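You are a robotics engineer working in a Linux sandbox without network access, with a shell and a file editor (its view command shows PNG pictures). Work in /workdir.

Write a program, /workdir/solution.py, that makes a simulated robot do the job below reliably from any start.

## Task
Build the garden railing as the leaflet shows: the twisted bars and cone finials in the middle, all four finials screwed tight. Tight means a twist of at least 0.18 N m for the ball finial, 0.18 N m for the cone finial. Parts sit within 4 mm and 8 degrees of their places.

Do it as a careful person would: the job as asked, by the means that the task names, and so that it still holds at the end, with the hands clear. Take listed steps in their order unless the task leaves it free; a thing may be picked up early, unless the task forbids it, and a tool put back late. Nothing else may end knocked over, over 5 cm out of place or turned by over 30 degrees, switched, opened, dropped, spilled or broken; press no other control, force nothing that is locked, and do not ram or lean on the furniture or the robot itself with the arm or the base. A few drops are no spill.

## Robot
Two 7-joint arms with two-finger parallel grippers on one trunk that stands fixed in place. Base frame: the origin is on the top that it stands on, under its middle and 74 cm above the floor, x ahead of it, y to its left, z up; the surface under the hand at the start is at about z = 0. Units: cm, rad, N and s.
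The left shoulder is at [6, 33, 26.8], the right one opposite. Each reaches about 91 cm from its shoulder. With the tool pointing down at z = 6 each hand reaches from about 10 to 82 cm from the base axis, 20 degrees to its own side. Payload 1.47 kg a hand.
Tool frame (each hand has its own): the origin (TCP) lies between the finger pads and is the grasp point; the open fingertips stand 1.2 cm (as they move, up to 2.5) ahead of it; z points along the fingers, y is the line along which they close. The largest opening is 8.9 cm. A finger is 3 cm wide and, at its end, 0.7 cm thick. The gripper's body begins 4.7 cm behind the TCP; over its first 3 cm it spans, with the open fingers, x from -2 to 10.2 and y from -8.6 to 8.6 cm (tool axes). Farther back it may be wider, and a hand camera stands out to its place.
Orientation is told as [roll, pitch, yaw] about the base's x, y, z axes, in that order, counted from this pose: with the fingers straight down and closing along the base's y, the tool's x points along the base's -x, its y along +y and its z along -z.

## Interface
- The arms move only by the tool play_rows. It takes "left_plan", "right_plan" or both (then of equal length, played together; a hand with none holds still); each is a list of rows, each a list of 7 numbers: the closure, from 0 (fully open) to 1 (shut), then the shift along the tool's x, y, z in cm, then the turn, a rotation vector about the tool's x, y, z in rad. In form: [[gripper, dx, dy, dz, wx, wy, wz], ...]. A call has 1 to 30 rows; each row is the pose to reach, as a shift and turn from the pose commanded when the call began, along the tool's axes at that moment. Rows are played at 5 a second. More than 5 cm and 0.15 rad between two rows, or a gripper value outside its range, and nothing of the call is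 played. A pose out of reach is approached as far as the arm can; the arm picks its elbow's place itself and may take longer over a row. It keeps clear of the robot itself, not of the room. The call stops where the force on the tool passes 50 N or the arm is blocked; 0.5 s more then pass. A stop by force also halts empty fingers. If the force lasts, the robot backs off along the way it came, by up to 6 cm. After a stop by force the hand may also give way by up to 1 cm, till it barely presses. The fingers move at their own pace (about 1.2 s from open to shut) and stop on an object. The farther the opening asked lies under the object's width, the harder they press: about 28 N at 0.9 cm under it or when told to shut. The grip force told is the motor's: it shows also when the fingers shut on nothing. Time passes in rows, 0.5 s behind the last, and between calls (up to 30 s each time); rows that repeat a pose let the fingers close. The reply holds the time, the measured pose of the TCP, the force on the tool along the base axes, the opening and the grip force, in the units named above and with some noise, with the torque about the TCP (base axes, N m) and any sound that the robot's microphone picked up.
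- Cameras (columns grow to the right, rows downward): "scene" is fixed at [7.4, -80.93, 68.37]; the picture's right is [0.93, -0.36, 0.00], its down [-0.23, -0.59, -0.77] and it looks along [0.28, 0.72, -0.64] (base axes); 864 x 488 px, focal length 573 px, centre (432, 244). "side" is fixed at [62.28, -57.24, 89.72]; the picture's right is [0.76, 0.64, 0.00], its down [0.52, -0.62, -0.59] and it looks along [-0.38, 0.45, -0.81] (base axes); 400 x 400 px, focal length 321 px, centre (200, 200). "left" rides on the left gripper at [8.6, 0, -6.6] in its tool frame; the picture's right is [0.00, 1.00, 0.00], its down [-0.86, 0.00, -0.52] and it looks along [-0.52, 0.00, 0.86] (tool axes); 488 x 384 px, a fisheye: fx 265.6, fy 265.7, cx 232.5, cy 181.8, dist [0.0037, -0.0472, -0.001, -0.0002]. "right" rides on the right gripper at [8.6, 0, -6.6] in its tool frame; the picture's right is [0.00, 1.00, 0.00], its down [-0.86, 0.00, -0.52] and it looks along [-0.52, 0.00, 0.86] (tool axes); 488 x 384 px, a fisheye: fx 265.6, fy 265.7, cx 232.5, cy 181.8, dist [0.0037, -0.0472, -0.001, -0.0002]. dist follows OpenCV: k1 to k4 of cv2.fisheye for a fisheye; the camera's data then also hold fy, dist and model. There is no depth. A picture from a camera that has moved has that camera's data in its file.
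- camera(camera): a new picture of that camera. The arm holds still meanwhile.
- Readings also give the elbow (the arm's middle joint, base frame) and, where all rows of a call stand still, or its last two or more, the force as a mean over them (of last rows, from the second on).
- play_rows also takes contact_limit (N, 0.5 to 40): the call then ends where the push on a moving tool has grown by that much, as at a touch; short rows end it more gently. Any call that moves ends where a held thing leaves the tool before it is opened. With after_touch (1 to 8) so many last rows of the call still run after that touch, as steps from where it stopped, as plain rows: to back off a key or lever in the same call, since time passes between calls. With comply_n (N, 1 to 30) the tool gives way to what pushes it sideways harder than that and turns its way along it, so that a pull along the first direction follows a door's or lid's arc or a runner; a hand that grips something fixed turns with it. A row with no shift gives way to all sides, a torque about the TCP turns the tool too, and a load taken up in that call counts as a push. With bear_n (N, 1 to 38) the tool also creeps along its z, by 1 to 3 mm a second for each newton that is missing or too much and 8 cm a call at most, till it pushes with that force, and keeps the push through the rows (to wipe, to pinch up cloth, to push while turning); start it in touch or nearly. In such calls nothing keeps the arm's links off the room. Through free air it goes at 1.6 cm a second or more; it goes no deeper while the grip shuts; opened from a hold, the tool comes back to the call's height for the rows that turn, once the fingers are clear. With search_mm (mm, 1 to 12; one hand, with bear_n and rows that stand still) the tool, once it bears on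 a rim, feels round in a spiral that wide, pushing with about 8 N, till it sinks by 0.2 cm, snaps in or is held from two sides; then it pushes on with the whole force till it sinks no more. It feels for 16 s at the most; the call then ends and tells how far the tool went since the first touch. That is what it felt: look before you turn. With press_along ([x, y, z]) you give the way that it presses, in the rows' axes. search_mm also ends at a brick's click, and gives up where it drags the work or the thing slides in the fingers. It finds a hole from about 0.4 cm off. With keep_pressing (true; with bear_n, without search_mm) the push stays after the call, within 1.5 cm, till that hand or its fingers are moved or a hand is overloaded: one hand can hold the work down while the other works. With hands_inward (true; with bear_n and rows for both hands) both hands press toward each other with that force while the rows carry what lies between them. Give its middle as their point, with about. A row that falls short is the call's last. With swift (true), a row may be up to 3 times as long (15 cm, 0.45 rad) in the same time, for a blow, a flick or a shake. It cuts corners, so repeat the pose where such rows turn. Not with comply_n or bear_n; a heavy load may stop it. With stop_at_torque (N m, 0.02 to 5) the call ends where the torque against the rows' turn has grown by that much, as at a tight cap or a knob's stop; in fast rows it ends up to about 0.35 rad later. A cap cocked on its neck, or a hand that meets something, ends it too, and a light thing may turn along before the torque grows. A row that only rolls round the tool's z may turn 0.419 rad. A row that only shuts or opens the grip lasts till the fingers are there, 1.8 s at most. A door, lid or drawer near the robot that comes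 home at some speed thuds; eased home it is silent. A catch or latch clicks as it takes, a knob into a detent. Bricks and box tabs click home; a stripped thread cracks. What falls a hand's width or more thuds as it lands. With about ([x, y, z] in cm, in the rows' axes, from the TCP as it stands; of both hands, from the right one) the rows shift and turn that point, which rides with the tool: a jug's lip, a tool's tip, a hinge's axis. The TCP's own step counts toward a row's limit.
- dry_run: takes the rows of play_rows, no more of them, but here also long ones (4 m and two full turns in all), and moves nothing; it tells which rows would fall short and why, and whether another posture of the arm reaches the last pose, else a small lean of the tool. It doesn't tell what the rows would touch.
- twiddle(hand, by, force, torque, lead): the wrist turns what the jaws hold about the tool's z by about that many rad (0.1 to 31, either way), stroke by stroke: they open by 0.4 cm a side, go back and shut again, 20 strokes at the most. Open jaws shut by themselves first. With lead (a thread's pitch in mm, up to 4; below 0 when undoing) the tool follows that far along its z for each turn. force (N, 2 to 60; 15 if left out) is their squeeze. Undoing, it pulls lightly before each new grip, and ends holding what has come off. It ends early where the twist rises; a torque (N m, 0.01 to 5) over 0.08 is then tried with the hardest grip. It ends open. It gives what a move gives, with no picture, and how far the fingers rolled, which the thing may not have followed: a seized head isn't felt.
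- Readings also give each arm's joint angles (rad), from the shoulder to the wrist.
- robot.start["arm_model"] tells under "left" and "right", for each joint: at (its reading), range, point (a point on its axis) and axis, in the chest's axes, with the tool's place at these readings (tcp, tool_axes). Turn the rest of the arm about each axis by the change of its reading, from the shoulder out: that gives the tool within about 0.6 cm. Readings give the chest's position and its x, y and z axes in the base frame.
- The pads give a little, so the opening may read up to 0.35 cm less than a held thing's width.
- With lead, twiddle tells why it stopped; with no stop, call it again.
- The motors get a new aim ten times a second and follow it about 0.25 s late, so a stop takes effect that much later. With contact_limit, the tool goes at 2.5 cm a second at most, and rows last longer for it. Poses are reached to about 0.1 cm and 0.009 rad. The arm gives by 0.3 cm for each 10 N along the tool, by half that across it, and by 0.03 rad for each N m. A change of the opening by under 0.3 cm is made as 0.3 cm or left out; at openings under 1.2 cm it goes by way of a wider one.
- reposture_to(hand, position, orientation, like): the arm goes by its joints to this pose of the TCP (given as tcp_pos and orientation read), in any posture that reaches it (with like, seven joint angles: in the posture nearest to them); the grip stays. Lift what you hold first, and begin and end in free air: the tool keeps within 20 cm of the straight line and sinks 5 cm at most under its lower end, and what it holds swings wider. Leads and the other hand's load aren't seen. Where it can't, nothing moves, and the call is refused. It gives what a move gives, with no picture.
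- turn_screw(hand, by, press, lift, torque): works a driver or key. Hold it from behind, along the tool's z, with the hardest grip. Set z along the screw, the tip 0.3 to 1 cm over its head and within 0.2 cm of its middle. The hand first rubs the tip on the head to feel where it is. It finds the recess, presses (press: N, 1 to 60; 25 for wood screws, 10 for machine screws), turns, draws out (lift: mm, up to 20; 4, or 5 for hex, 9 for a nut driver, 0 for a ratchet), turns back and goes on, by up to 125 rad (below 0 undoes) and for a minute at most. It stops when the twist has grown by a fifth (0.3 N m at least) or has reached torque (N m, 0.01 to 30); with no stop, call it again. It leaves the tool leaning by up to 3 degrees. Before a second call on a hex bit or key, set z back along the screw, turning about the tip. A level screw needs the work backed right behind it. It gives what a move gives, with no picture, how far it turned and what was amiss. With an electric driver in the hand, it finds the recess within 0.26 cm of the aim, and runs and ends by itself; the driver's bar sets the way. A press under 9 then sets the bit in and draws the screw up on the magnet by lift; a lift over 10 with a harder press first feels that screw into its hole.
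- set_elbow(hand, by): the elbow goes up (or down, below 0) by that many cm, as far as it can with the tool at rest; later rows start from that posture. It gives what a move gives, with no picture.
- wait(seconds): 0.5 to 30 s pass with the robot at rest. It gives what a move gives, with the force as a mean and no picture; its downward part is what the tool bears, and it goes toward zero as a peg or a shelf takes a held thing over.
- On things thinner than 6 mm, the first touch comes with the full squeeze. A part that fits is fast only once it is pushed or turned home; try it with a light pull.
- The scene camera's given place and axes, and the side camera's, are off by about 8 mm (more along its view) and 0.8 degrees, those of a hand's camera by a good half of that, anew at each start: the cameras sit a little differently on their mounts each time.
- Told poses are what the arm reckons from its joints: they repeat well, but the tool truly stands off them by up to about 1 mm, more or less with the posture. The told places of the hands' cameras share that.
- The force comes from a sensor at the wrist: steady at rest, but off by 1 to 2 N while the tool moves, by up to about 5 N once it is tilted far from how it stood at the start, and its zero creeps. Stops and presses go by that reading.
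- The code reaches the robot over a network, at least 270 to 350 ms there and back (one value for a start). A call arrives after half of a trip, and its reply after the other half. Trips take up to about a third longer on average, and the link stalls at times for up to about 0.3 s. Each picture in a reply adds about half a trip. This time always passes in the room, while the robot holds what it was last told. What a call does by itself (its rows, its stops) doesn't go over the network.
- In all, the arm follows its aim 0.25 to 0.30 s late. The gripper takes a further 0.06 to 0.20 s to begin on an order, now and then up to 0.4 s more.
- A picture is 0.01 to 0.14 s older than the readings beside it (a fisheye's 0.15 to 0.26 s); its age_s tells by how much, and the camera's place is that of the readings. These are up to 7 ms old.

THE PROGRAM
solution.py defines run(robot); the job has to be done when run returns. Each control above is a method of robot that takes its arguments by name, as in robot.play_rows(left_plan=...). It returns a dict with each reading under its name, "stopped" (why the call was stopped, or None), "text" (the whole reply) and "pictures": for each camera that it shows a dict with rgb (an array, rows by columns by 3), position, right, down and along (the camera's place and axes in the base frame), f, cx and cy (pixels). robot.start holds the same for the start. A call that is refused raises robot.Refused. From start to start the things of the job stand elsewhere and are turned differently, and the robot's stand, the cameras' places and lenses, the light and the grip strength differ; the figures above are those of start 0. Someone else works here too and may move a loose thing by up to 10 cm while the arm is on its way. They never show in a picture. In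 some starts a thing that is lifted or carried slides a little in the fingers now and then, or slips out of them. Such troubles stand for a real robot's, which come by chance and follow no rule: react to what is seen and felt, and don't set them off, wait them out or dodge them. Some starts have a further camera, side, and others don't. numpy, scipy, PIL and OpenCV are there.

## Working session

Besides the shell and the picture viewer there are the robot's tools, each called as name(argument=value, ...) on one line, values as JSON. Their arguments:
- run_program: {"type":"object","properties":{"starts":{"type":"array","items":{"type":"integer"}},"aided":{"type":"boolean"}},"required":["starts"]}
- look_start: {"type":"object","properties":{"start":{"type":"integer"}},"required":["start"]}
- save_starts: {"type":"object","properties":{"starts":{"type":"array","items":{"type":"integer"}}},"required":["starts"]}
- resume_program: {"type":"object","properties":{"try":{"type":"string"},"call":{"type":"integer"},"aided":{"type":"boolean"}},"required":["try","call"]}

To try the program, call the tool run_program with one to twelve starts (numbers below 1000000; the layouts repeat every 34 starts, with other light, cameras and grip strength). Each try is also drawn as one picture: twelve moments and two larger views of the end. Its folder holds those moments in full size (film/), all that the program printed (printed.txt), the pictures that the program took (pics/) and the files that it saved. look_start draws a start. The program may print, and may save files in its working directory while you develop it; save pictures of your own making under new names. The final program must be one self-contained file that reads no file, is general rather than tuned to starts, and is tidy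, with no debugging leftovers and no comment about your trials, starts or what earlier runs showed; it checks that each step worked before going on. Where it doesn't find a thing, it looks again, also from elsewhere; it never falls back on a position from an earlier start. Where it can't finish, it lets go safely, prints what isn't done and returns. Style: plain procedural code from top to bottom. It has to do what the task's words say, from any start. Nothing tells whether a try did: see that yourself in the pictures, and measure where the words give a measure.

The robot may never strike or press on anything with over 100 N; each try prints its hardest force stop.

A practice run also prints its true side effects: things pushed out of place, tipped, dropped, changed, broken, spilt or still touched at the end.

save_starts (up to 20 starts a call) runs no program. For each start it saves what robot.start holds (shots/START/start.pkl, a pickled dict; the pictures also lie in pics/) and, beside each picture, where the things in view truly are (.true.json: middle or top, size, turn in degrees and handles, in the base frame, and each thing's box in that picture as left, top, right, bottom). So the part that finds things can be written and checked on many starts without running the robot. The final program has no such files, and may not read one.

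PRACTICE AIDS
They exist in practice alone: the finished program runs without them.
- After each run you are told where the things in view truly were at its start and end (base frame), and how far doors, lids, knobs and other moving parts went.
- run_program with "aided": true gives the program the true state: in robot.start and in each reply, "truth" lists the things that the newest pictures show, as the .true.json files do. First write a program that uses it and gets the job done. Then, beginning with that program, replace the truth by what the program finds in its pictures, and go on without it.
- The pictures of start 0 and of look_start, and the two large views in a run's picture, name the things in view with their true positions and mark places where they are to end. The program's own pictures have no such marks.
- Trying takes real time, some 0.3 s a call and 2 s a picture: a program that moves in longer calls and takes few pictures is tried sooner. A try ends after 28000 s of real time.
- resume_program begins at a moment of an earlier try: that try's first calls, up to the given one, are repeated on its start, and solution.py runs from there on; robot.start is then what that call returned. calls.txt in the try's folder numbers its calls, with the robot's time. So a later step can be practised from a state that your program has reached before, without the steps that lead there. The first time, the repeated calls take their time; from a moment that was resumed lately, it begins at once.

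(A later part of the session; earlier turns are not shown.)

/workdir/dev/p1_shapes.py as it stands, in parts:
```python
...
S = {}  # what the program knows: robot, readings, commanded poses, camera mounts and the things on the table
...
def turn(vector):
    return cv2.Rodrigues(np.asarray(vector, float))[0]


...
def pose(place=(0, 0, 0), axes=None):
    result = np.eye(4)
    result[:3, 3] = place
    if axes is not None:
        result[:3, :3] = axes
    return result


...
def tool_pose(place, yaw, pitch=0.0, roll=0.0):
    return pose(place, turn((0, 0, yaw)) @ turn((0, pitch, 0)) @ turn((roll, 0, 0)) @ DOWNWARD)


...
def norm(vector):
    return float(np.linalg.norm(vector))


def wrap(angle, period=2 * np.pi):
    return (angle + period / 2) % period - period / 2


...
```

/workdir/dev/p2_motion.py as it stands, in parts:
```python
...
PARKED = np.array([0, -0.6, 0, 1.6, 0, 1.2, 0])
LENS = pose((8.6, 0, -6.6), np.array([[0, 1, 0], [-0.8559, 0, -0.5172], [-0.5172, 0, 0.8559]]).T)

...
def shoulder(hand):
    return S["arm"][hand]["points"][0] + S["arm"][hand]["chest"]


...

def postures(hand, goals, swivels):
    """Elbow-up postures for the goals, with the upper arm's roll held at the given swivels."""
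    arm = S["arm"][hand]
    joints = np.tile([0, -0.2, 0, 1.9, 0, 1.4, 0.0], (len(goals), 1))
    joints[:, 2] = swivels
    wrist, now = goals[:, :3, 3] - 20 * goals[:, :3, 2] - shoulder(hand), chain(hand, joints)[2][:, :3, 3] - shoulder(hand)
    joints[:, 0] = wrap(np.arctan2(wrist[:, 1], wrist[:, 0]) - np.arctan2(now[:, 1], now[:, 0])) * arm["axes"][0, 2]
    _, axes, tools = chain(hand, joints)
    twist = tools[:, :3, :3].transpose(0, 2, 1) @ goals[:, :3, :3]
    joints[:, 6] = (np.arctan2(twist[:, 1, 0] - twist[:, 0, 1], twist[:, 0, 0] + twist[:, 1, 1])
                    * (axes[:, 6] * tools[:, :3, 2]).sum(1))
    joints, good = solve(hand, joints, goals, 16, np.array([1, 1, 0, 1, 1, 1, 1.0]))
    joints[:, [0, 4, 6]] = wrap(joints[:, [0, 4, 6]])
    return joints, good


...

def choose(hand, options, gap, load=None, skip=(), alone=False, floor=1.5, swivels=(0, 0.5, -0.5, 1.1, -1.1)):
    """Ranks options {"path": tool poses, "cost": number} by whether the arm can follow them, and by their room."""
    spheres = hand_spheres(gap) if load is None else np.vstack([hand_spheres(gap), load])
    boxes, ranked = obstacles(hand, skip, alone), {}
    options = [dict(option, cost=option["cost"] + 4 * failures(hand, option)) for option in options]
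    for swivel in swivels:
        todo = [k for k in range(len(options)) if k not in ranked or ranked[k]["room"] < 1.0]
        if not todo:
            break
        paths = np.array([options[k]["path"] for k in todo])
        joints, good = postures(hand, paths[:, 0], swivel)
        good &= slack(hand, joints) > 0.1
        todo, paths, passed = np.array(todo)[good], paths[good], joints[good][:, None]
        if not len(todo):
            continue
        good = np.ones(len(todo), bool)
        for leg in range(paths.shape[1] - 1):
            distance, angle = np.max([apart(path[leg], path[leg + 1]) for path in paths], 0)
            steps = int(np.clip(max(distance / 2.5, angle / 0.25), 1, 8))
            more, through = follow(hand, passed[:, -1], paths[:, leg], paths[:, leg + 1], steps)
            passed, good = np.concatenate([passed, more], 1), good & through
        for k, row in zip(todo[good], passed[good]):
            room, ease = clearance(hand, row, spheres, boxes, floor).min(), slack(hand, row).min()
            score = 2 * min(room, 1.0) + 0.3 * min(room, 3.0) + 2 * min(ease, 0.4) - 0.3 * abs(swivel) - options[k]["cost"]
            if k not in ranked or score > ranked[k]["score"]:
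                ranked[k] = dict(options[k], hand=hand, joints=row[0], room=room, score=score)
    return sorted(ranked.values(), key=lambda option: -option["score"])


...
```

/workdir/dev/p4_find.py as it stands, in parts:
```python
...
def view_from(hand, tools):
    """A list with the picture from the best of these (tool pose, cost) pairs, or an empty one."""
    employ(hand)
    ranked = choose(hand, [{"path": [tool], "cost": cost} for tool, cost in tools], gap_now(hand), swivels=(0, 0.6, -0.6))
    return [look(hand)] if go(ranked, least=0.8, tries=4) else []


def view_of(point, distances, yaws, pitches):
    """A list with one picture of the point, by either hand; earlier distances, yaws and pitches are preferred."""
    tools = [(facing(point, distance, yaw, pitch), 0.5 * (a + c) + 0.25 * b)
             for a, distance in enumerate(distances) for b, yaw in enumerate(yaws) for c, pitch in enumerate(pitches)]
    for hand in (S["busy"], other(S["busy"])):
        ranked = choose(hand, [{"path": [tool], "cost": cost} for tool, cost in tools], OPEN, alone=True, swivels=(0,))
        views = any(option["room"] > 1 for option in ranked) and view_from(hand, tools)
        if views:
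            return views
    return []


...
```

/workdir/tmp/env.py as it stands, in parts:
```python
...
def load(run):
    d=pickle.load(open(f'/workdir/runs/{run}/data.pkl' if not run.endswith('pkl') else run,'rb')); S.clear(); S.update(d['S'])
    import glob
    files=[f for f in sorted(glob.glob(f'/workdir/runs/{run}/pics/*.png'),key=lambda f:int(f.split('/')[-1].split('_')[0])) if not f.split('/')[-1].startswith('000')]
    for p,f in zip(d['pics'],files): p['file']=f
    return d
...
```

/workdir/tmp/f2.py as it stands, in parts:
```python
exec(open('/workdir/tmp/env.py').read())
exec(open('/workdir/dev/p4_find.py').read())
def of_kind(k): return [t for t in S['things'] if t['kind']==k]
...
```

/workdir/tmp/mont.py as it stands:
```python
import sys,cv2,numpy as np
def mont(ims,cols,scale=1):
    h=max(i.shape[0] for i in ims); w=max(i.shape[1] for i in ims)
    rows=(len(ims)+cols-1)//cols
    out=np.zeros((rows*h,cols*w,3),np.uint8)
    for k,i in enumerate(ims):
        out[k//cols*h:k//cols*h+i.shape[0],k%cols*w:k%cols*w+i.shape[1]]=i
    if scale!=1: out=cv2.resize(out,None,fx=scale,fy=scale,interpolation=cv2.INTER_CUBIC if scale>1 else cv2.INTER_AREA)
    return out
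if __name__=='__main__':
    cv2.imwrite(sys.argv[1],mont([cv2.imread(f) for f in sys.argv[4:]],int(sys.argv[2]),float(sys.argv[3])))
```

```bash
cd /workdir; cat > tmp/reach.py <<'EOF'
exec(open('/workdir/tmp/env.py').read())
np.set_printoptions(precision=2,suppress=True,linewidth=200)
S.update(pickle.load(open(f'/workdir/data/S_012_start136.pkl','rb')))
print(S['arm']['left']['range'].T); print(S['arm']['left']['points'])
S['things']=[]; S['room']=[]
for r in (14,17,20,23,26,29,32):
    print('r',r)
    for cam in (0,1.57,3.14):
        o=[]
        for tilt in (-0.9,-0.6,-0.3,0,0.3,0.6,0.9):
            p=shoulder('left')*(1,1,0)+(r,0,2)
            t=pose(p,turn((0,tilt,0))@tool_pose((0,0,0),cam+.4*(cam==0))[:3,:3])
            res=choose('left',[{'path':[t],'cost':0}],5.3,alone=True,floor=3,swivels=(0,.5,-.5,1.1,-1.1,1.6,-1.6))
            o.append(f"{res[0]['room']:5.1f}({res[0]['joints'][2]:4.1f})" if res else '     -     ')
        print('   cam',cam,*o)
EOF
python3 tmp/reach.py; python3 - <<'EOF'
import pickle,numpy as np
T=pickle.load(open('/workdir/data/truth.pkl','rb'))
rows=[]
for k,L in T.items():
    for t in L:
        if any(n in t['name'] for n in ('finial','knuckle','straight','scrolled','block')):
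            c=np.array(t['centre'][:2]); d=[np.linalg.norm(c-(6,s*33)) for s in (1,-1)]
            if min(d)<29: rows.append((round(min(d),1),round(max(d),1),k,t['name'],c.tolist(),t['yaw'],t['tilt']))
for r in sorted(rows): print(r)
EOF
```

```text
[[-3.05 -2.02 -3.05 -0.05 -3.05 -1.66 -3.05]
 [ 3.05  2.06  3.05  3.16  3.05  3.11  3.05]]
[[ 6.   33.    0.  ]
 [ 6.   33.    0.  ]
 [-3.09 45.02 25.13]
 [ 0.81 42.62 27.69]
 [29.09 22.11 31.24]
 [29.09 22.11 31.24]
 [35.07 17.44 21.53]]
r 14
   cam 0      -           -           -           -           -        1.7( 0.0)   0.7( 0.5)
   cam 1.57      -           -           -           -           -        0.6( 0.0)  -1.5( 0.0)
   cam 3.14      -           -           -           -           -        0.3( 0.0)  -3.0( 0.0)
r 17
   cam 0      -           -           -           -        1.4(-1.1)   1.7( 0.0)   0.7( 0.5)
   cam 1.57      -           -           -           -        1.4( 1.1)   0.6( 0.0)  -1.5( 0.0)
   cam 3.14      -           -           -           -        1.5( 1.1)   0.3( 0.0)  -3.0( 0.0)
r 20
   cam 0      -           -           -           -        2.2( 0.0)   1.7( 0.0)   0.7( 0.5)
   cam 1.57      -           -           -           -        2.0( 0.0)   0.6( 0.0)  -1.5( 0.0)
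   cam 3.14      -           -           -           -        2.5( 0.0)   0.3( 0.0)  -3.0( 0.0)
r 23
   cam 0      -           -        2.2( 0.5)   0.9(-1.1)   2.2( 0.0)   1.7( 0.0)   0.7( 0.5)
   cam 1.57      -           -        2.0( 0.5)   0.9(-1.1)   2.0( 0.0)   0.6( 0.0)  -1.5( 0.0)
   cam 3.14      -           -        2.5( 0.5)   0.9(-1.1)   2.5( 0.0)   0.3( 0.0)  -3.0( 0.0)
r 26
   cam 0      -        0.3(-1.1)   2.2( 0.5)   1.6( 0.0)   2.2( 0.0)   1.7( 0.0)   0.7( 0.5)
   cam 1.57      -        0.3( 1.1)   2.0( 0.5)   1.6( 0.0)   2.0( 0.0)   0.6( 0.0)  -1.5( 0.0)
   cam 3.14      -        0.3(-1.1)   2.5( 0.5)   1.6( 0.0)   2.5( 0.0)   0.3( 0.0)  -3.0( 0.0)
r 29
   cam 0      -        0.7(-1.6)   2.2(-1.6)   2.8( 0.0)   2.2( 0.0)   1.7( 0.0)   0.7( 0.5)
   cam 1.57      -        0.6(-1.6)   2.0(-1.6)   2.8( 0.0)   2.0( 0.0)   0.6( 0.0)  -1.5( 0.0)
   cam 3.14      -        2.4( 1.6)   2.5(-1.6)   2.8( 0.0)   2.5( 0.0)   0.3( 0.0)  -3.0( 0.0)
r 32
   cam 0      -           -        1.4( 0.0)   2.8( 0.0)   2.2( 0.0)   1.7( 0.0)   0.7( 0.5)
   cam 1.57      -           -        1.4( 0.0)   2.8( 0.0)   2.0( 0.0)   0.6( 0.0)  -1.5( 0.0)
   cam 3.14      -           -        1.4( 0.0)   2.8( 0.0)   2.5( 0.0)   0.3( 0.0)  -3.0( 0.0)
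(np.float64(10.1), np.float64(56.6), 10, 'copper knuckle', [9.5, -23.5], -20.0, 0)
(np.float64(10.1), np.float64(73.8), 21, 'copper knuckle', [12.7, -40.5], -87.0, 0)
(np.float64(10.2), np.float64(56.2), 5, 'copper knuckle', [8.4, -23.1], -121.0, 0)
(np.float64(10.4), np.float64(57.0), 31, 'ball finial', [10.9, 23.8], -111.0, 87)
(np.float64(10.5), np.float64(58.2), 29, 'cone finial', [12.6, 24.8], -91.0, 0)
(np.float64(10.5), np.float64(70.6), 3, 'copper knuckle', [15.7, -36.9], 173.0, 0)
(np.float64(10.5), np.float64(76.1), 11, 'copper knuckle', [2.7, -43.0], 5.0, 0)
(np.float64(10.6), np.float64(64.4), 15, 'cone finial', [16.3, 30.6], -140.0, 101)
(np.float64(10.6), np.float64(72.9), 12, 'copper knuckle', [14.5, -39.4], 115.0, 0)
(np.float64(10.8), np.float64(67.7), 10, 'cone finial', [16.8, 33.8], 180.0, 101)
(np.float64(10.9), np.float64(58.4), 8, 'ball finial', [13.3, 24.9], -92.0, 0)
(np.float64(11.0), np.float64(55.0), 33, 'copper knuckle', [6.4, -22.0], 126.0, 0)
(np.float64(11.0), np.float64(77.0), 23, 'copper knuckle', [5.0, -44.0], 62.0, 0)
(np.float64(11.3), np.float64(55.3), 22, 'copper knuckle', [2.7, -22.2], 35.0, 0)
(np.float64(11.3), np.float64(67.4), 2, 'cone finial', [17.3, 33.4], -129.0, 0)
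(np.float64(11.5), np.float64(58.6), 28, 'ball finial', [14.3, 25.0], -61.0, 0)
(np.float64(11.5), np.float64(66.5), 31, 'ball finial', [17.5, 32.5], -78.0, 0)
(np.float64(11.8), np.float64(61.1), 7, 'cone finial', [16.3, 27.2], -147.0, 101)
(np.float64(11.9), np.float64(59.1), 2, 'ball finial', [15.2, 25.4], -56.0, 0)
(np.float64(12.0), np.float64(56.9), 6, 'cone finial', [13.2, 23.4], -26.0, 101)
(np.float64(12.0), np.float64(60.6), 32, 'cone finial', [16.2, 26.7], -99.0, 0)
(np.float64(12.0), np.float64(72.6), 6, 'copper knuckle', [16.5, -38.8], 83.0, 0)
(np.float64(12.4), np.float64(53.6), 15, 'copper knuckle', [7.0, -20.6], -65.0, 0)
(np.float64(12.6), np.float64(56.3), 13, 'copper knuckle', [13.4, -22.8], -55.0, 0)
(np.float64(12.6), np.float64(58.7), 14, 'copper knuckle', [15.6, -24.9], 84.0, 0)
(np.float64(12.8), np.float64(61.5), 18, 'copper knuckle', [17.5, -27.4], -147.0, 0)
(np.float64(12.8), np.float64(64.9), 8, 'cone finial', [18.6, 30.7], -85.0, 0)
(np.float64(12.9), np.float64(53.6), 20, 'copper knuckle', [9.2, -20.5], 86.0, 0)
(np.float64(12.9), np.float64(67.5), 1, 'cone finial', [18.9, 33.3], 23.0, 101)
(np.float64(13.0), np.float64(53.0), 8, 'copper knuckle', [5.7, -20.0], -32.0, 0)
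(np.float64(13.0), np.float64(66.4), 26, 'cone finial', [19.0, 32.1], -102.0, 0)
(np.float64(13.3), np.float64(63.2), 21, 'cone finial', [18.6, 28.9], -114.0, 0)
(np.float64(13.3), np.float64(73.0), 28, 'copper knuckle', [17.9, -39.0], -37.0, 0)
(np.float64(13.4), np.float64(59.7), 5, 'ball finial', [17.2, 25.6], -127.0, 0)
(np.float64(13.4), np.float64(61.3), 24, 'copper knuckle', [18.0, -27.1], -108.0, 0)
(np.float64(13.6), np.float64(72.1), 32, 'ball finial', [18.7, 38.0], -92.0, 0)
(np.float64(13.8), np.float64(58.6), 19, 'cone finial', [16.9, 24.6], -88.0, 0)
(np.float64(13.9), np.float64(65.6), 9, 'cone finial', [19.8, 31.1], -77.0, 0)
(np.float64(14.0), np.float64(73.7), 31, 'cone finial', [18.4, 39.6], 164.0, 101)
(np.float64(14.1), np.float64(57.8), 0, 'cone finial', [16.7, 23.8], 96.0, 101)
(np.float64(14.1), np.float64(61.2), 23, 'cone finial', [18.7, 26.9], -98.0, 101)
(np.float64(14.2), np.float64(70.2), 30, 'copper knuckle', [19.9, -35.8], -11.0, 0)
(np.float64(14.3), np.float64(57.2), 11, 'cone finial', [16.4, 23.2], 93.0, 101)
(np.float64(14.3), np.float64(77.1), 26, 'copper knuckle', [15.7, -43.5], -138.0, 0)
(np.float64(14.4), np.float64(51.6), 9, 'copper knuckle', [5.9, -18.6], 67.0, 0)
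(np.float64(14.4), np.float64(52.0), 30, 'copper knuckle', [8.9, -18.9], -50.0, 0)
(np.float64(14.4), np.float64(56.7), 22, 'cone finial', [16.1, 22.8], -68.0, 101)
(np.float64(14.8), np.float64(55.9), 32, 'copper knuckle', [15.9, -22.0], 31.0, 0)
(np.float64(15.0), np.float64(79.9), 15, 'copper knuckle', [12.1, -46.7], 58.0, 0)
(np.float64(15.3), np.float64(69.0), 3, 'copper knuckle', [21.2, -34.3], -8.0, 0)
(np.float64(15.8), np.float64(52.3), 18, 'ball finial', [13.0, 18.8], 11.0, 87)
(np.float64(16.1), np.float64(50.2), 1, 'copper knuckle', [8.8, -17.1], 156.0, 0)
(np.float64(16.2), np.float64(54.0), 14, 'ball finial', [15.8, 20.1], -143.0, 87)
(np.float64(16.3), np.float64(65.6), 19, 'ball finial', [22.1, 30.6], -75.0, 0)
(np.float64(16.3), np.float64(68.3), 20, 'copper knuckle', [22.3, -33.3], 90.0, 0)
(np.float64(16.3), np.float64(70.2), 1, 'copper knuckle', [22.1, -35.3], -33.0, 0)
(np.float64(16.4), np.float64(49.6), 17, 'scrolled rail', [6.7, 16.6], 18.0, 0)
(np.float64(16.4), np.float64(50.6), 5, 'ball finial', [11.0, 17.4], 167.0, 87)
(np.float64(16.4), np.float64(51.2), 2, 'ball finial', [12.2, 17.8], 169.0, 87)
(np.float64(16.4), np.float64(78.4), 5, 'copper knuckle', [17.7, -44.5], -172.0, 0)
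(np.float64(16.5), np.float64(58.2), 12, 'ball finial', [19.6, 23.6], -109.0, 0)
(np.float64(16.5), np.float64(68.5), 28, 'copper knuckle', [22.5, -33.5], 39.0, 0)
(np.float64(16.6), np.float64(50.2), 31, 'copper knuckle', [10.6, -17.0], 113.0, 0)
(np.float64(16.8), np.float64(68.2), 4, 'cone finial', [22.8, 33.1], -140.0, 101)
(np.float64(16.9), np.float64(50.2), 19, 'ball finial', [11.2, 16.9], 10.0, 87)
(np.float64(16.9), np.float64(71.5), 12, 'cone finial', [22.5, 36.6], -44.0, 101)
(np.float64(16.9), np.float64(81.9), 21, 'copper knuckle', [12.4, -48.6], 9.0, 0)
(np.float64(17.0), np.float64(56.2), 8, 'ball finial', [18.7, 21.7], -76.0, 0)
(np.float64(17.0), np.float64(65.9), 30, 'cone finial', [22.8, 30.7], -1.0, 101)
(np.float64(17.0), np.float64(82.1), 25, 'ball finial', [11.9, 48.9], -94.0, 0)
(np.float64(17.1), np.float64(83.1), 19, 'copper knuckle', [6.5, -50.1], -151.0, 0)
(np.float64(17.2), np.float64(51.4), 8, 'copper knuckle', [14.0, -17.8], 62.0, 0)
(np.float64(17.4), np.float64(51.1), 13, 'copper knuckle', [13.9, -17.5], 166.0, 0)
(np.float64(17.4), np.float64(77.3), 27, 'copper knuckle', [20.3, -43.0], -81.0, 0)
(np.float64(17.4), np.float64(82.9), 14, 'copper knuckle', [10.5, -49.8], -175.0, 0)
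(np.float64(17.7), np.float64(49.5), 0, 'copper knuckle', [11.6, -16.2], 59.0, 0)
(np.float64(17.7), np.float64(71.8), 21, 'copper knuckle', [23.3, -36.7], -48.0, 0)
(np.float64(17.8), np.float64(73.7), 32, 'copper knuckle', [22.9, -38.7], 155.0, 0)
(np.float64(17.9), np.float64(57.9), 3, 'ball finial', [20.8, 23.0], 146.0, 87)
(np.float64(17.9), np.float64(78.7), 30, 'copper knuckle', [19.7, -44.5], -19.0, 0)
(np.float64(18.0), np.float64(76.9), 10, 'copper knuckle', [21.4, -42.3], -47.0, 0)
(np.float64(18.4), np.float64(56.5), 28, 'cone finial', [20.4, 21.6], -127.0, 101)
(np.float64(18.4), np.float64(71.4), 19, 'copper knuckle', [24.2, -36.0], 150.0, 0)
(np.float64(19.0), np.float64(50.9), 24, 'ball finial', [16.1, 16.9], -64.0, 0)
(np.float64(19.1), np.float64(49.9), 22, 'ball finial', [14.9, 16.1], -52.0, 87)
(np.float64(19.2), np.float64(49.3), 6, 'copper knuckle', [14.2, -15.6], 166.0, 0)
(np.float64(19.3), np.float64(46.7), 17, 'copper knuckle', [6.7, -13.7], 164.0, 0)
(np.float64(19.3), np.float64(75.9), 33, 'copper knuckle', [23.6, -40.8], -39.0, 0)
(np.float64(19.4), np.float64(63.5), 21, 'ball finial', [24.7, 27.7], -109.0, 0)
(np.float64(19.4), np.float64(63.7), 1, 'ball finial', [24.7, 27.9], -68.0, 0)
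(np.float64(19.6), np.float64(74.3), 22, 'copper knuckle', [24.7, -38.9], 10.0, 0)
(np.float64(19.7), np.float64(46.3), 24, 'cone finial', [7.2, 13.3], 144.0, 101)
(np.float64(19.7), np.float64(53.6), 20, 'ball finial', [19.7, 18.8], -70.0, 0)
(np.float64(19.8), np.float64(55.5), 10, 'ball finial', [21.3, 20.4], -25.0, 87)
(np.float64(19.8), np.float64(66.7), 9, 'copper knuckle', [25.7, -30.7], -15.0, 0)
(np.float64(19.8), np.float64(74.0), 12, 'copper knuckle', [25.0, -38.5], 58.0, 0)
(np.float64(20.0), np.float64(64.9), 10, 'ball finial', [25.6, 28.9], 18.0, 87)
(np.float64(20.1), np.float64(82.0), 32, 'cone finial', [19.5, 47.9], -99.0, 101)
(np.float64(20.2), np.float64(75.9), 14, 'cone finial', [24.7, 40.6], -62.0, 101)
(np.float64(20.2), np.float64(85.4), 24, 'copper knuckle', [12.3, -52.2], -14.0, 0)
(np.float64(20.7), np.float64(57.8), 4, 'ball finial', [23.6, 22.1], -77.0, 0)
(np.float64(20.9), np.float64(48.8), 1, 'ball finial', [16.1, 14.7], 28.0, 87)
(np.float64(21.0), np.float64(59.9), 14, 'copper knuckle', [24.9, -23.8], 73.0, 0)
(np.float64(21.1), np.float64(65.7), 16, 'copper knuckle', [26.8, -29.3], 174.0, 0)
(np.float64(21.2), np.float64(85.4), 6, 'copper knuckle', [15.9, -51.8], -156.0, 0)
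(np.float64(21.3), np.float64(54.9), 30, 'ball finial', [22.4, 19.4], 29.0, 87)
(np.float64(21.5), np.float64(56.9), 1, 'copper knuckle', [23.8, -21.0], -26.0, 0)
(np.float64(21.5), np.float64(60.4), 19, 'copper knuckle', [25.6, -24.1], 25.0, 0)
(np.float64(21.6), np.float64(70.8), 27, 'cone finial', [27.6, 34.4], -64.0, 0)
(np.float64(21.7), np.float64(76.3), 31, 'copper knuckle', [26.4, -40.5], 111.0, 0)
(np.float64(21.8), np.float64(78.4), 0, 'copper knuckle', [25.4, -43.0], -121.0, 0)
(np.float64(22.0), np.float64(44.0), 10, 'cone finial', [5.6, 11.0], 156.0, 101)
(np.float64(22.1), np.float64(76.5), 26, 'copper knuckle', [26.7, -40.6], -116.0, 0)
(np.float64(22.1), np.float64(77.1), 28, 'ball finial', [26.4, 41.4], -128.0, 0)
(np.float64(22.2), np.float64(57.7), 24, 'copper knuckle', [25.0, -21.5], -113.0, 0)
(np.float64(22.2), np.float64(87.9), 30, 'copper knuckle', [1.6, -54.8], -104.0, 0)
(np.float64(22.4), np.float64(76.0), 13, 'cone finial', [27.3, 40.0], -83.0, 101)
(np.float64(22.5), np.float64(45.0), 11, 'ball finial', [12.7, 11.5], 122.0, 87)
(np.float64(22.5), np.float64(71.1), 28, 'cone finial', [28.4, 34.5], -19.0, 101)
(np.float64(22.6), np.float64(53.2), 9, 'ball finial', [22.5, 17.6], 99.0, 87)
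(np.float64(22.7), np.float64(64.1), 21, 'copper knuckle', [27.9, -27.2], -84.0, 0)
(np.float64(22.8), np.float64(86.2), 2, 'scrolled rail', [18.2, -52.3], 88.0, 0)
(np.float64(22.9), np.float64(49.3), 14, 'ball finial', [19.4, 14.4], -86.0, 0)
(np.float64(22.9), np.float64(62.6), 31, 'cone finial', [27.7, 25.7], 5.0, 101)
(np.float64(23.0), np.float64(64.9), 10, 'copper knuckle', [28.4, -27.9], 72.0, 0)
(np.float64(23.1), np.float64(83.7), 25, 'ball finial', [22.6, 49.0], -93.0, 0)
(np.float64(23.2), np.float64(65.2), 26, 'copper knuckle', [28.7, -28.1], 105.0, 0)
(np.float64(23.4), np.float64(70.0), 11, 'copper knuckle', [29.4, -33.0], 67.0, 0)
(np.float64(23.4), np.float64(79.3), 0, 'ball finial', [26.9, 43.5], -36.0, 87)
(np.float64(23.5), np.float64(61.1), 26, 'ball finial', [27.7, 24.1], 134.0, 87)
(np.float64(23.6), np.float64(55.8), 13, 'cone finial', [25.3, 19.4], -165.0, 101)
(np.float64(23.7), np.float64(44.3), 27, 'ball finial', [13.6, 10.6], -121.0, 0)
(np.float64(23.8), np.float64(44.5), 23, 'ball finial', [14.2, 10.7], -109.0, 87)
(np.float64(23.8), np.float64(52.6), 25, 'copper knuckle', [23.3, -16.7], -135.0, 0)
(np.float64(23.9), np.float64(45.7), 9, 'cone finial', [16.4, 11.5], 61.0, 101)
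(np.float64(24.0), np.float64(51.5), 9, 'copper knuckle', [22.7, -15.7], -147.0, 0)
(np.float64(24.0), np.float64(65.3), 3, 'copper knuckle', [29.5, -27.9], 22.0, 0)
(np.float64(24.1), np.float64(42.2), 12, 'copper knuckle', [8.9, -9.1], 112.0, 0)
(np.float64(24.1), np.float64(57.6), 16, 'ball finial', [26.7, 20.7], -8.0, 87)
(np.float64(24.2), np.float64(50.9), 8, 'cone finial', [22.4, 15.2], -100.0, 101)
(np.float64(24.4), np.float64(43.6), 12, 'cone finial', [13.8, 9.9], -110.0, 101)
(np.float64(24.7), np.float64(45.3), 0, 'copper knuckle', [17.1, -10.9], 127.0, 0)
(np.float64(24.7), np.float64(87.0), 22, 'copper knuckle', [20.9, -52.7], 57.0, 0)
(np.float64(24.9), np.float64(45.1), 5, 'copper knuckle', [17.0, -10.7], 176.0, 0)
(np.float64(24.9), np.float64(50.9), 19, 'cone finial', [23.1, 14.9], -68.0, 0)
(np.float64(24.9), np.float64(69.8), 18, 'ball finial', [30.9, 32.2], -106.0, 87)
(np.float64(24.9), np.float64(70.2), 23, 'copper knuckle', [30.9, -32.6], 47.0, 0)
(np.float64(25.0), np.float64(42.7), 16, 'cone finial', [13.3, 9.1], -2.0, 101)
(np.float64(25.0), np.float64(50.5), 0, 'copper knuckle', [22.9, -14.6], 48.0, 0)
(np.float64(25.1), np.float64(49.7), 5, 'cone finial', [22.3, 13.9], 118.0, 101)
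(np.float64(25.1), np.float64(74.8), 32, 'scrolled rail', [30.7, -37.6], -93.0, 0)
(np.float64(25.2), np.float64(48.4), 4, 'ball finial', [21.2, 12.9], 137.0, 87)
(np.float64(25.2), np.float64(48.5), 21, 'ball finial', [21.4, 13.0], 117.0, 87)
(np.float64(25.2), np.float64(77.7), 14, 'straight rail', [29.9, -40.9], -81.0, 0)
(np.float64(25.3), np.float64(40.8), 25, 'copper knuckle', [4.0, 7.8], -122.0, 0)
(np.float64(25.3), np.float64(43.5), 29, 'copper knuckle', [15.5, -9.5], 151.0, 0)
(np.float64(25.3), np.float64(84.2), 27, 'copper knuckle', [25.8, -48.8], -19.0, 0)
(np.float64(25.4), np.float64(43.1), 7, 'ball finial', [14.8, 9.2], -57.0, 0)
(np.float64(25.4), np.float64(48.7), 3, 'ball finial', [21.8, 13.1], 54.0, 87)
(np.float64(25.6), np.float64(56.0), 28, 'copper knuckle', [27.3, -18.8], -134.0, 0)
(np.float64(25.7), np.float64(55.0), 31, 'straight rail', [26.8, -17.9], -112.0, 0)
(np.float64(25.9), np.float64(44.9), 13, 'ball finial', [18.3, 10.2], -3.0, 87)
(np.float64(26.0), np.float64(42.1), 22, 'ball finial', [14.1, 8.3], -78.0, 0)
(np.float64(26.1), np.float64(40.0), 32, 'copper knuckle', [7.8, -7.0], 95.0, 0)
(np.float64(26.2), np.float64(41.6), 24, 'cone finial', [13.5, 7.9], -105.0, 0)
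(np.float64(26.3), np.float64(75.1), 8, 'straight rail', [31.9, -37.5], -108.0, 0)
(np.float64(26.3), np.float64(81.0), 19, 'copper knuckle', [29.6, -44.5], 0.0, 0)
(np.float64(26.4), np.float64(57.2), 13, 'copper knuckle', [28.7, -19.5], 87.0, 0)
(np.float64(26.5), np.float64(81.8), 4, 'copper knuckle', [29.5, -45.3], -29.0, 0)
(np.float64(26.6), np.float64(40.5), 3, 'cone finial', [12.0, 7.1], -95.0, 0)
(np.float64(26.9), np.float64(84.9), 25, 'cone finial', [27.5, 49.1], -73.0, 0)
(np.float64(27.0), np.float64(48.5), 18, 'cone finial', [23.4, 12.3], -101.0, 0)
(np.float64(27.0), np.float64(68.0), 32, 'ball finial', [32.8, 29.5], -112.0, 0)
(np.float64(27.1), np.float64(44.6), 15, 'cone finial', [19.5, 9.5], 0.0, 101)
(np.float64(27.2), np.float64(39.5), 33, 'ball finial', [10.9, 6.2], -41.0, 87)
(np.float64(27.3), np.float64(69.7), 13, 'ball finial', [33.2, 31.2], -78.0, 87)
(np.float64(27.3), np.float64(74.7), 33, 'straight rail', [33.1, -36.6], -70.0, 0)
(np.float64(27.3), np.float64(75.9), 0, 'cone finial', [32.8, 38.0], -18.0, 101)
(np.float64(27.4), np.float64(73.6), 3, 'cone finial', [33.3, 35.4], 114.0, 101)
(np.float64(27.4), np.float64(89.9), 16, 'copper knuckle', [21.5, -55.6], -63.0, 0)
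(np.float64(27.5), np.float64(75.4), 5, 'cone finial', [33.1, 37.4], 76.0, 101)
(np.float64(27.5), np.float64(78.1), 3, 'copper knuckle', [32.5, -40.5], 175.0, 0)
(np.float64(27.6), np.float64(53.0), 2, 'cone finial', [27.4, 15.5], 103.0, 101)
(np.float64(27.6), np.float64(76.1), 2, 'copper knuckle', [33.1, -38.1], -131.0, 0)
(np.float64(27.7), np.float64(91.2), 11, 'copper knuckle', [19.5, -57.2], -44.0, 0)
(np.float64(27.9), np.float64(61.2), 27, 'ball finial', [31.8, 22.5], -65.0, 0)
(np.float64(28.0), np.float64(39.3), 31, 'copper knuckle', [12.5, -5.8], -26.0, 0)
(np.float64(28.1), np.float64(84.0), 1, 'copper knuckle', [30.1, -47.5], 139.0, 0)
(np.float64(28.2), np.float64(85.2), 18, 'copper knuckle', [29.2, -49.0], -132.0, 0)
(np.float64(28.3), np.float64(76.5), 6, 'copper knuckle', [33.8, -38.3], -55.0, 0)
(np.float64(28.4), np.float64(42.4), 17, 'copper knuckle', [18.4, 7.5], -84.0, 0)
(np.float64(28.5), np.float64(48.6), 15, 'ball finial', [25.0, 11.7], -73.0, 0)
(np.float64(28.5), np.float64(65.0), 33, 'ball finial', [33.6, 25.9], -63.0, 0)
(np.float64(28.7), np.float64(51.2), 1, 'cone finial', [27.2, 13.6], -164.0, 101)
(np.float64(28.7), np.float64(60.4), 20, 'cone finial', [32.3, 21.4], -68.0, 0)
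(np.float64(28.8), np.float64(45.2), 30, 'cone finial', [22.3, 9.2], 37.0, 101)
(np.float64(28.9), np.float64(88.9), 10, 'copper knuckle', [26.4, -53.5], 49.0, 0)
```

```bash
cd /workdir; python3 - <<'EOF'
import re
p='dev/p2_motion.py'; s=open(p).read()
s=s.replace('''def postures(hand, goals, swivels):
    """Elbow-up postures for the goals, with the upper arm's roll held at the given swivels."""
    arm = S["arm"][hand]
    joints = np.tile([0, -0.2, 0, 1.9, 0, 1.4, 0.0], (len(goals), 1))
    joints[:, 2] = swivels
''','''def postures(hand, goals, swivel, flip):
    """Elbow-up postures for the goals, with the upper arm's roll held at the swivel and the forearm rolled by about flip."""
    arm = S["arm"][hand]
    joints = np.tile([0, -0.2, swivel, 2.4 if flip else 1.9, flip, -0.8 if flip else 1.4, 0], (len(goals), 1))
''')
s=s.replace('''def choose(hand, options, gap, load=None, skip=(), alone=False, floor=1.5, swivels=(0, 0.5, -0.5, 1.1, -1.1)):''','''def choose(hand, options, gap, load=None, skip=(), alone=False, floor=1.5, stances=STANCES):''')
s=s.replace('''    for swivel in swivels:
        todo''','''    for swivel, flip in stances:
        todo''')
s=s.replace("postures(hand, paths[:, 0], swivel)","postures(hand, paths[:, 0], swivel, flip)")
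s=s.replace("- 0.3 * abs(swivel) - options","- 0.3 * abs(swivel) - 0.2 * abs(flip) - options")
s=s.replace('''LENS = pose''','''STANCES = [(0, 0), (0.5, 0), (-0.5, 0), (1.1, 0), (-1.1, 0), (0.3, 2.6), (-0.3, -2.6), (0.8, 2.2), (-0.8, -2.2)]  # see postures
LENS = pose''')
open(p,'w').write(s)
p='dev/p4_find.py'; s=open(p).read()
s=s.replace("swivels=(0, 0.6, -0.6)","stances=STANCES[:3]").replace("swivels=(0,)","stances=STANCES[:1]")
open(p,'w').write(s)
EOF
cat > tmp/reach.py <<'EOF'
exec(open('/workdir/tmp/env.py').read())
np.set_printoptions(precision=1,suppress=True,linewidth=200)
S.update(pickle.load(open(f'/workdir/data/S_012_start136.pkl','rb')))
S['things']=[]; S['room']=[]
for r in (10.3,12,14,17,20,23,26):
    for cam in (1.57,3.14):
        o=[]
        for tilt in (-0.6,-0.3,0,0.3,0.6,0.9):
            p=shoulder('left')*(1,1,0)+(r,0,2)
            t=pose(p,turn((0,tilt,0))@tool_pose((0,0,0),cam+.4*(cam==0))[:3,:3])
            res=choose('left',[{'path':[t],'cost':0}],5.3,alone=True,floor=3,stances=STANCES+[(-.3,2.6),(.3,-2.6),(-.8,2.2),(.8,-2.2)])
            o.append(f"{res[0]['room']:5.1f}({res[0]['joints'][2]:4.1f} {res[0]['joints'][3]:3.1f} {res[0]['joints'][4]:4.1f} {res[0]['joints'][5]:4.1f})" if res else '            -            ')
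        print(r,cam,*o)
EOF
python3 tmp/reach.py
```

```text
10.3 1.57             -                         -              -1.5( 0.3 3.0 -3.0 -0.3)   0.0(-0.8 2.8 -2.9 -0.5)   0.6( 0.0 3.0  0.0  0.9)  -1.5( 0.0 2.8  0.0  1.1)
10.3 3.14             -                         -              -0.8( 0.3 3.0 -3.0 -0.3)   2.5( 0.8 2.8  2.9 -0.5)   0.3( 0.0 3.0  0.0  0.9)  -3.0( 0.0 2.8  0.0  1.1)
12 1.57             -                         -               0.2( 0.8 3.0 -2.6 -0.4)   1.7( 0.8 2.7  2.9 -0.6)   0.6( 0.0 2.9  0.0  0.9)  -1.5( 0.0 2.7  0.0  1.1)
12 3.14             -                         -               0.9( 0.8 3.0 -2.6 -0.4)   2.5( 0.8 2.7  2.9 -0.6)   0.3( 0.0 2.9  0.0  0.9)  -3.0( 0.0 2.7  0.0  1.1)
14 1.57             -                         -               2.2( 0.8 2.9 -2.9 -0.3)   2.0( 0.8 2.7  2.8 -0.6)   0.6( 0.0 2.9  0.0  0.9)  -1.5( 0.0 2.6  0.0  1.2)
14 3.14             -                         -               2.8( 0.8 2.9 -2.9 -0.3)   2.5( 0.8 2.7  2.8 -0.6)   0.3( 0.0 2.9  0.0  0.9)  -3.0( 0.0 2.6  0.0  1.2)
17 1.57             -                         -                         -               1.4( 1.1 3.0  0.7  0.8)   0.6( 0.0 2.8  0.0  1.0)  -1.5( 0.0 2.5  0.0  1.2)
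17 3.14             -                         -                         -               1.5( 1.1 3.0  0.7  0.8)   0.3( 0.0 2.8  0.0  1.0)  -3.0( 0.0 2.5  0.0  1.2)
20 1.57             -               1.2( 0.3 3.0  2.6 -0.1)   2.8( 0.8 2.7  2.9 -0.4)   2.0( 0.0 2.9  0.0  0.7)   0.6( 0.0 2.7  0.0  1.0)  -1.5( 0.0 2.4  0.0  1.3)
20 3.14             -               1.2( 0.3 3.0  2.5 -0.1)   2.8( 0.8 2.7  2.9 -0.4)   2.5( 0.0 2.9  0.0  0.7)   0.3( 0.0 2.7  0.0  1.0)  -3.0( 0.0 2.4  0.0  1.3)
23 1.57             -               2.0( 0.5 2.9  2.3 -0.1)   2.8( 0.8 2.6  2.8 -0.4)   2.0( 0.0 2.8  0.0  0.7)   0.6( 0.0 2.6  0.0  1.0)  -1.5( 0.0 2.3  0.0  1.3)
23 3.14             -               2.5( 0.5 2.9  2.3 -0.1)   2.8( 0.8 2.6  2.8 -0.4)   2.5( 0.0 2.8  0.0  0.7)   0.3( 0.0 2.6  0.0  1.0)  -3.0( 0.0 2.3  0.0  1.3)
26 1.57   0.3( 1.1 3.0  2.9  0.3)   2.0( 0.5 2.8  2.5 -0.1)   1.6( 0.0 3.0  0.0  0.3)   2.0( 0.0 2.7  0.0  0.7)   0.6( 0.0 2.5  0.0  1.0)  -1.5( 0.0 2.2  0.0  1.4)
26 3.14   0.3(-1.1 3.0 -2.9  0.3)   2.5( 0.5 2.8  2.5 -0.1)   1.6( 0.0 3.0  0.0  0.3)   2.5( 0.0 2.7  0.0  0.7)   0.3( 0.0 2.5  0.0  1.0)  -3.0( 0.0 2.2  0.0  1.4)
```

```bash
cd /workdir; python3 - <<'EOF'
p='dev/p2_motion.py'; s=open(p).read()
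s=s.replace('''    """Elbow-up postures for the goals, with the upper arm's roll held at the swivel and the forearm rolled by about flip."""''',
'''    """Elbow-up postures for the goals, with the upper arm's roll held at the swivel, or else the forearm's at the flip."""''')
s=s.replace("np.array([1, 1, 0, 1, 1, 1, 1.0]))","np.array([1, 1, flip != 0, 1, flip == 0, 1, 1.0]))")
s=s.replace("joints[:, [0, 4, 6]] = wrap(joints[:, [0, 4, 6]])","joints[:, ::2] = wrap(joints[:, ::2])")
s=s.replace("(0.3, 2.6), (-0.3, -2.6), (0.8, 2.2), (-0.8, -2.2)]","(0, 2.7), (0, -2.7), (0, 1.9), (0, -1.9)]")
open(p,'w').write(s)
EOF
sed -i 's/,stances=STANCES+\[.*\])$/)/' tmp/reach.py; python3 tmp/reach.py
```

```text
10.3 1.57             -                         -              -1.5( 0.6 3.0 -2.7 -0.4)   0.0(-2.0 2.8  2.7 -0.6)   0.6( 0.0 3.0  0.0  0.9)  -1.5( 0.0 2.8  0.0  1.1)
10.3 3.14             -                         -              -0.8( 0.6 3.0 -2.7 -0.4)   2.5(-2.0 2.8  2.7 -0.6)   0.3( 0.0 3.0  0.0  0.9)  -3.0( 0.0 2.8  0.0  1.1)
12 1.57             -                         -               0.2( 0.7 3.0 -2.7 -0.4)   1.7(-2.1 2.7  2.7 -0.6)   0.6( 0.0 2.9  0.0  0.9)  -1.5( 0.0 2.7  0.0  1.1)
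12 3.14             -                         -               0.9( 0.7 3.0 -2.7 -0.4)   2.5(-2.1 2.7  2.7 -0.6)   0.3( 0.0 2.9  0.0  0.9)  -3.0( 0.0 2.7  0.0  1.1)
14 1.57             -                         -               2.2(-1.0 2.9  2.7 -0.4)   2.0(-2.1 2.7  2.7 -0.6)   0.6( 0.0 2.9  0.0  0.9)  -1.5( 0.0 2.6  0.0  1.2)
14 3.14             -                         -               2.8(-1.0 2.9  2.7 -0.4)   2.5(-2.1 2.7  2.7 -0.6)   0.3( 0.0 2.9  0.0  0.9)  -3.0( 0.0 2.6  0.0  1.2)
17 1.57             -                         -               2.8(-1.4 2.8  2.7 -0.4)   1.4( 1.1 3.0  0.7  0.8)   0.6( 0.0 2.8  0.0  1.0)  -1.5( 0.0 2.5  0.0  1.2)
17 3.14             -                         -               2.8(-1.5 2.8  2.7 -0.4)   1.5( 1.1 3.0  0.7  0.8)   0.3( 0.0 2.8  0.0  1.0)  -3.0( 0.0 2.5  0.0  1.2)
20 1.57             -               1.2( 0.2 3.0  2.7 -0.1)   2.8(-1.9 2.7  2.7 -0.4)   2.0( 0.0 2.9  0.0  0.7)   0.6( 0.0 2.7  0.0  1.0)  -1.5( 0.0 2.4  0.0  1.3)
20 3.14             -               1.2( 0.2 3.0  2.7 -0.1)   2.8(-1.9 2.7  2.7 -0.4)   2.5( 0.0 2.9  0.0  0.7)   0.3( 0.0 2.7  0.0  1.0)  -3.0( 0.0 2.4  0.0  1.3)
23 1.57             -               2.0( 0.5 2.9  2.3 -0.1)   2.8(-2.2 2.6  2.7 -0.4)   2.0( 0.0 2.8  0.0  0.7)   0.6( 0.0 2.6  0.0  1.0)  -1.5( 0.0 2.3  0.0  1.3)
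23 3.14             -               2.5( 0.5 2.9  2.3 -0.1)   2.8(-2.2 2.6  2.7 -0.4)   2.5( 0.0 2.8  0.0  0.7)   0.3( 0.0 2.6  0.0  1.0)  -3.0( 0.0 2.3  0.0  1.3)
26 1.57   0.3( 1.1 3.0  2.9  0.3)   2.0( 0.5 2.8  2.5 -0.1)   1.6( 0.0 3.0  0.0  0.3)   2.0( 0.0 2.7  0.0  0.7)   0.6( 0.0 2.5  0.0  1.0)  -1.5( 0.0 2.2  0.0  1.4)
26 3.14   0.3(-1.1 3.0 -2.9  0.3)   2.5( 0.5 2.8  2.5 -0.1)   1.6( 0.0 3.0  0.0  0.3)   2.5( 0.0 2.7  0.0  0.7)   0.3( 0.0 2.5  0.0  1.0)  -3.0( 0.0 2.2  0.0  1.4)
```

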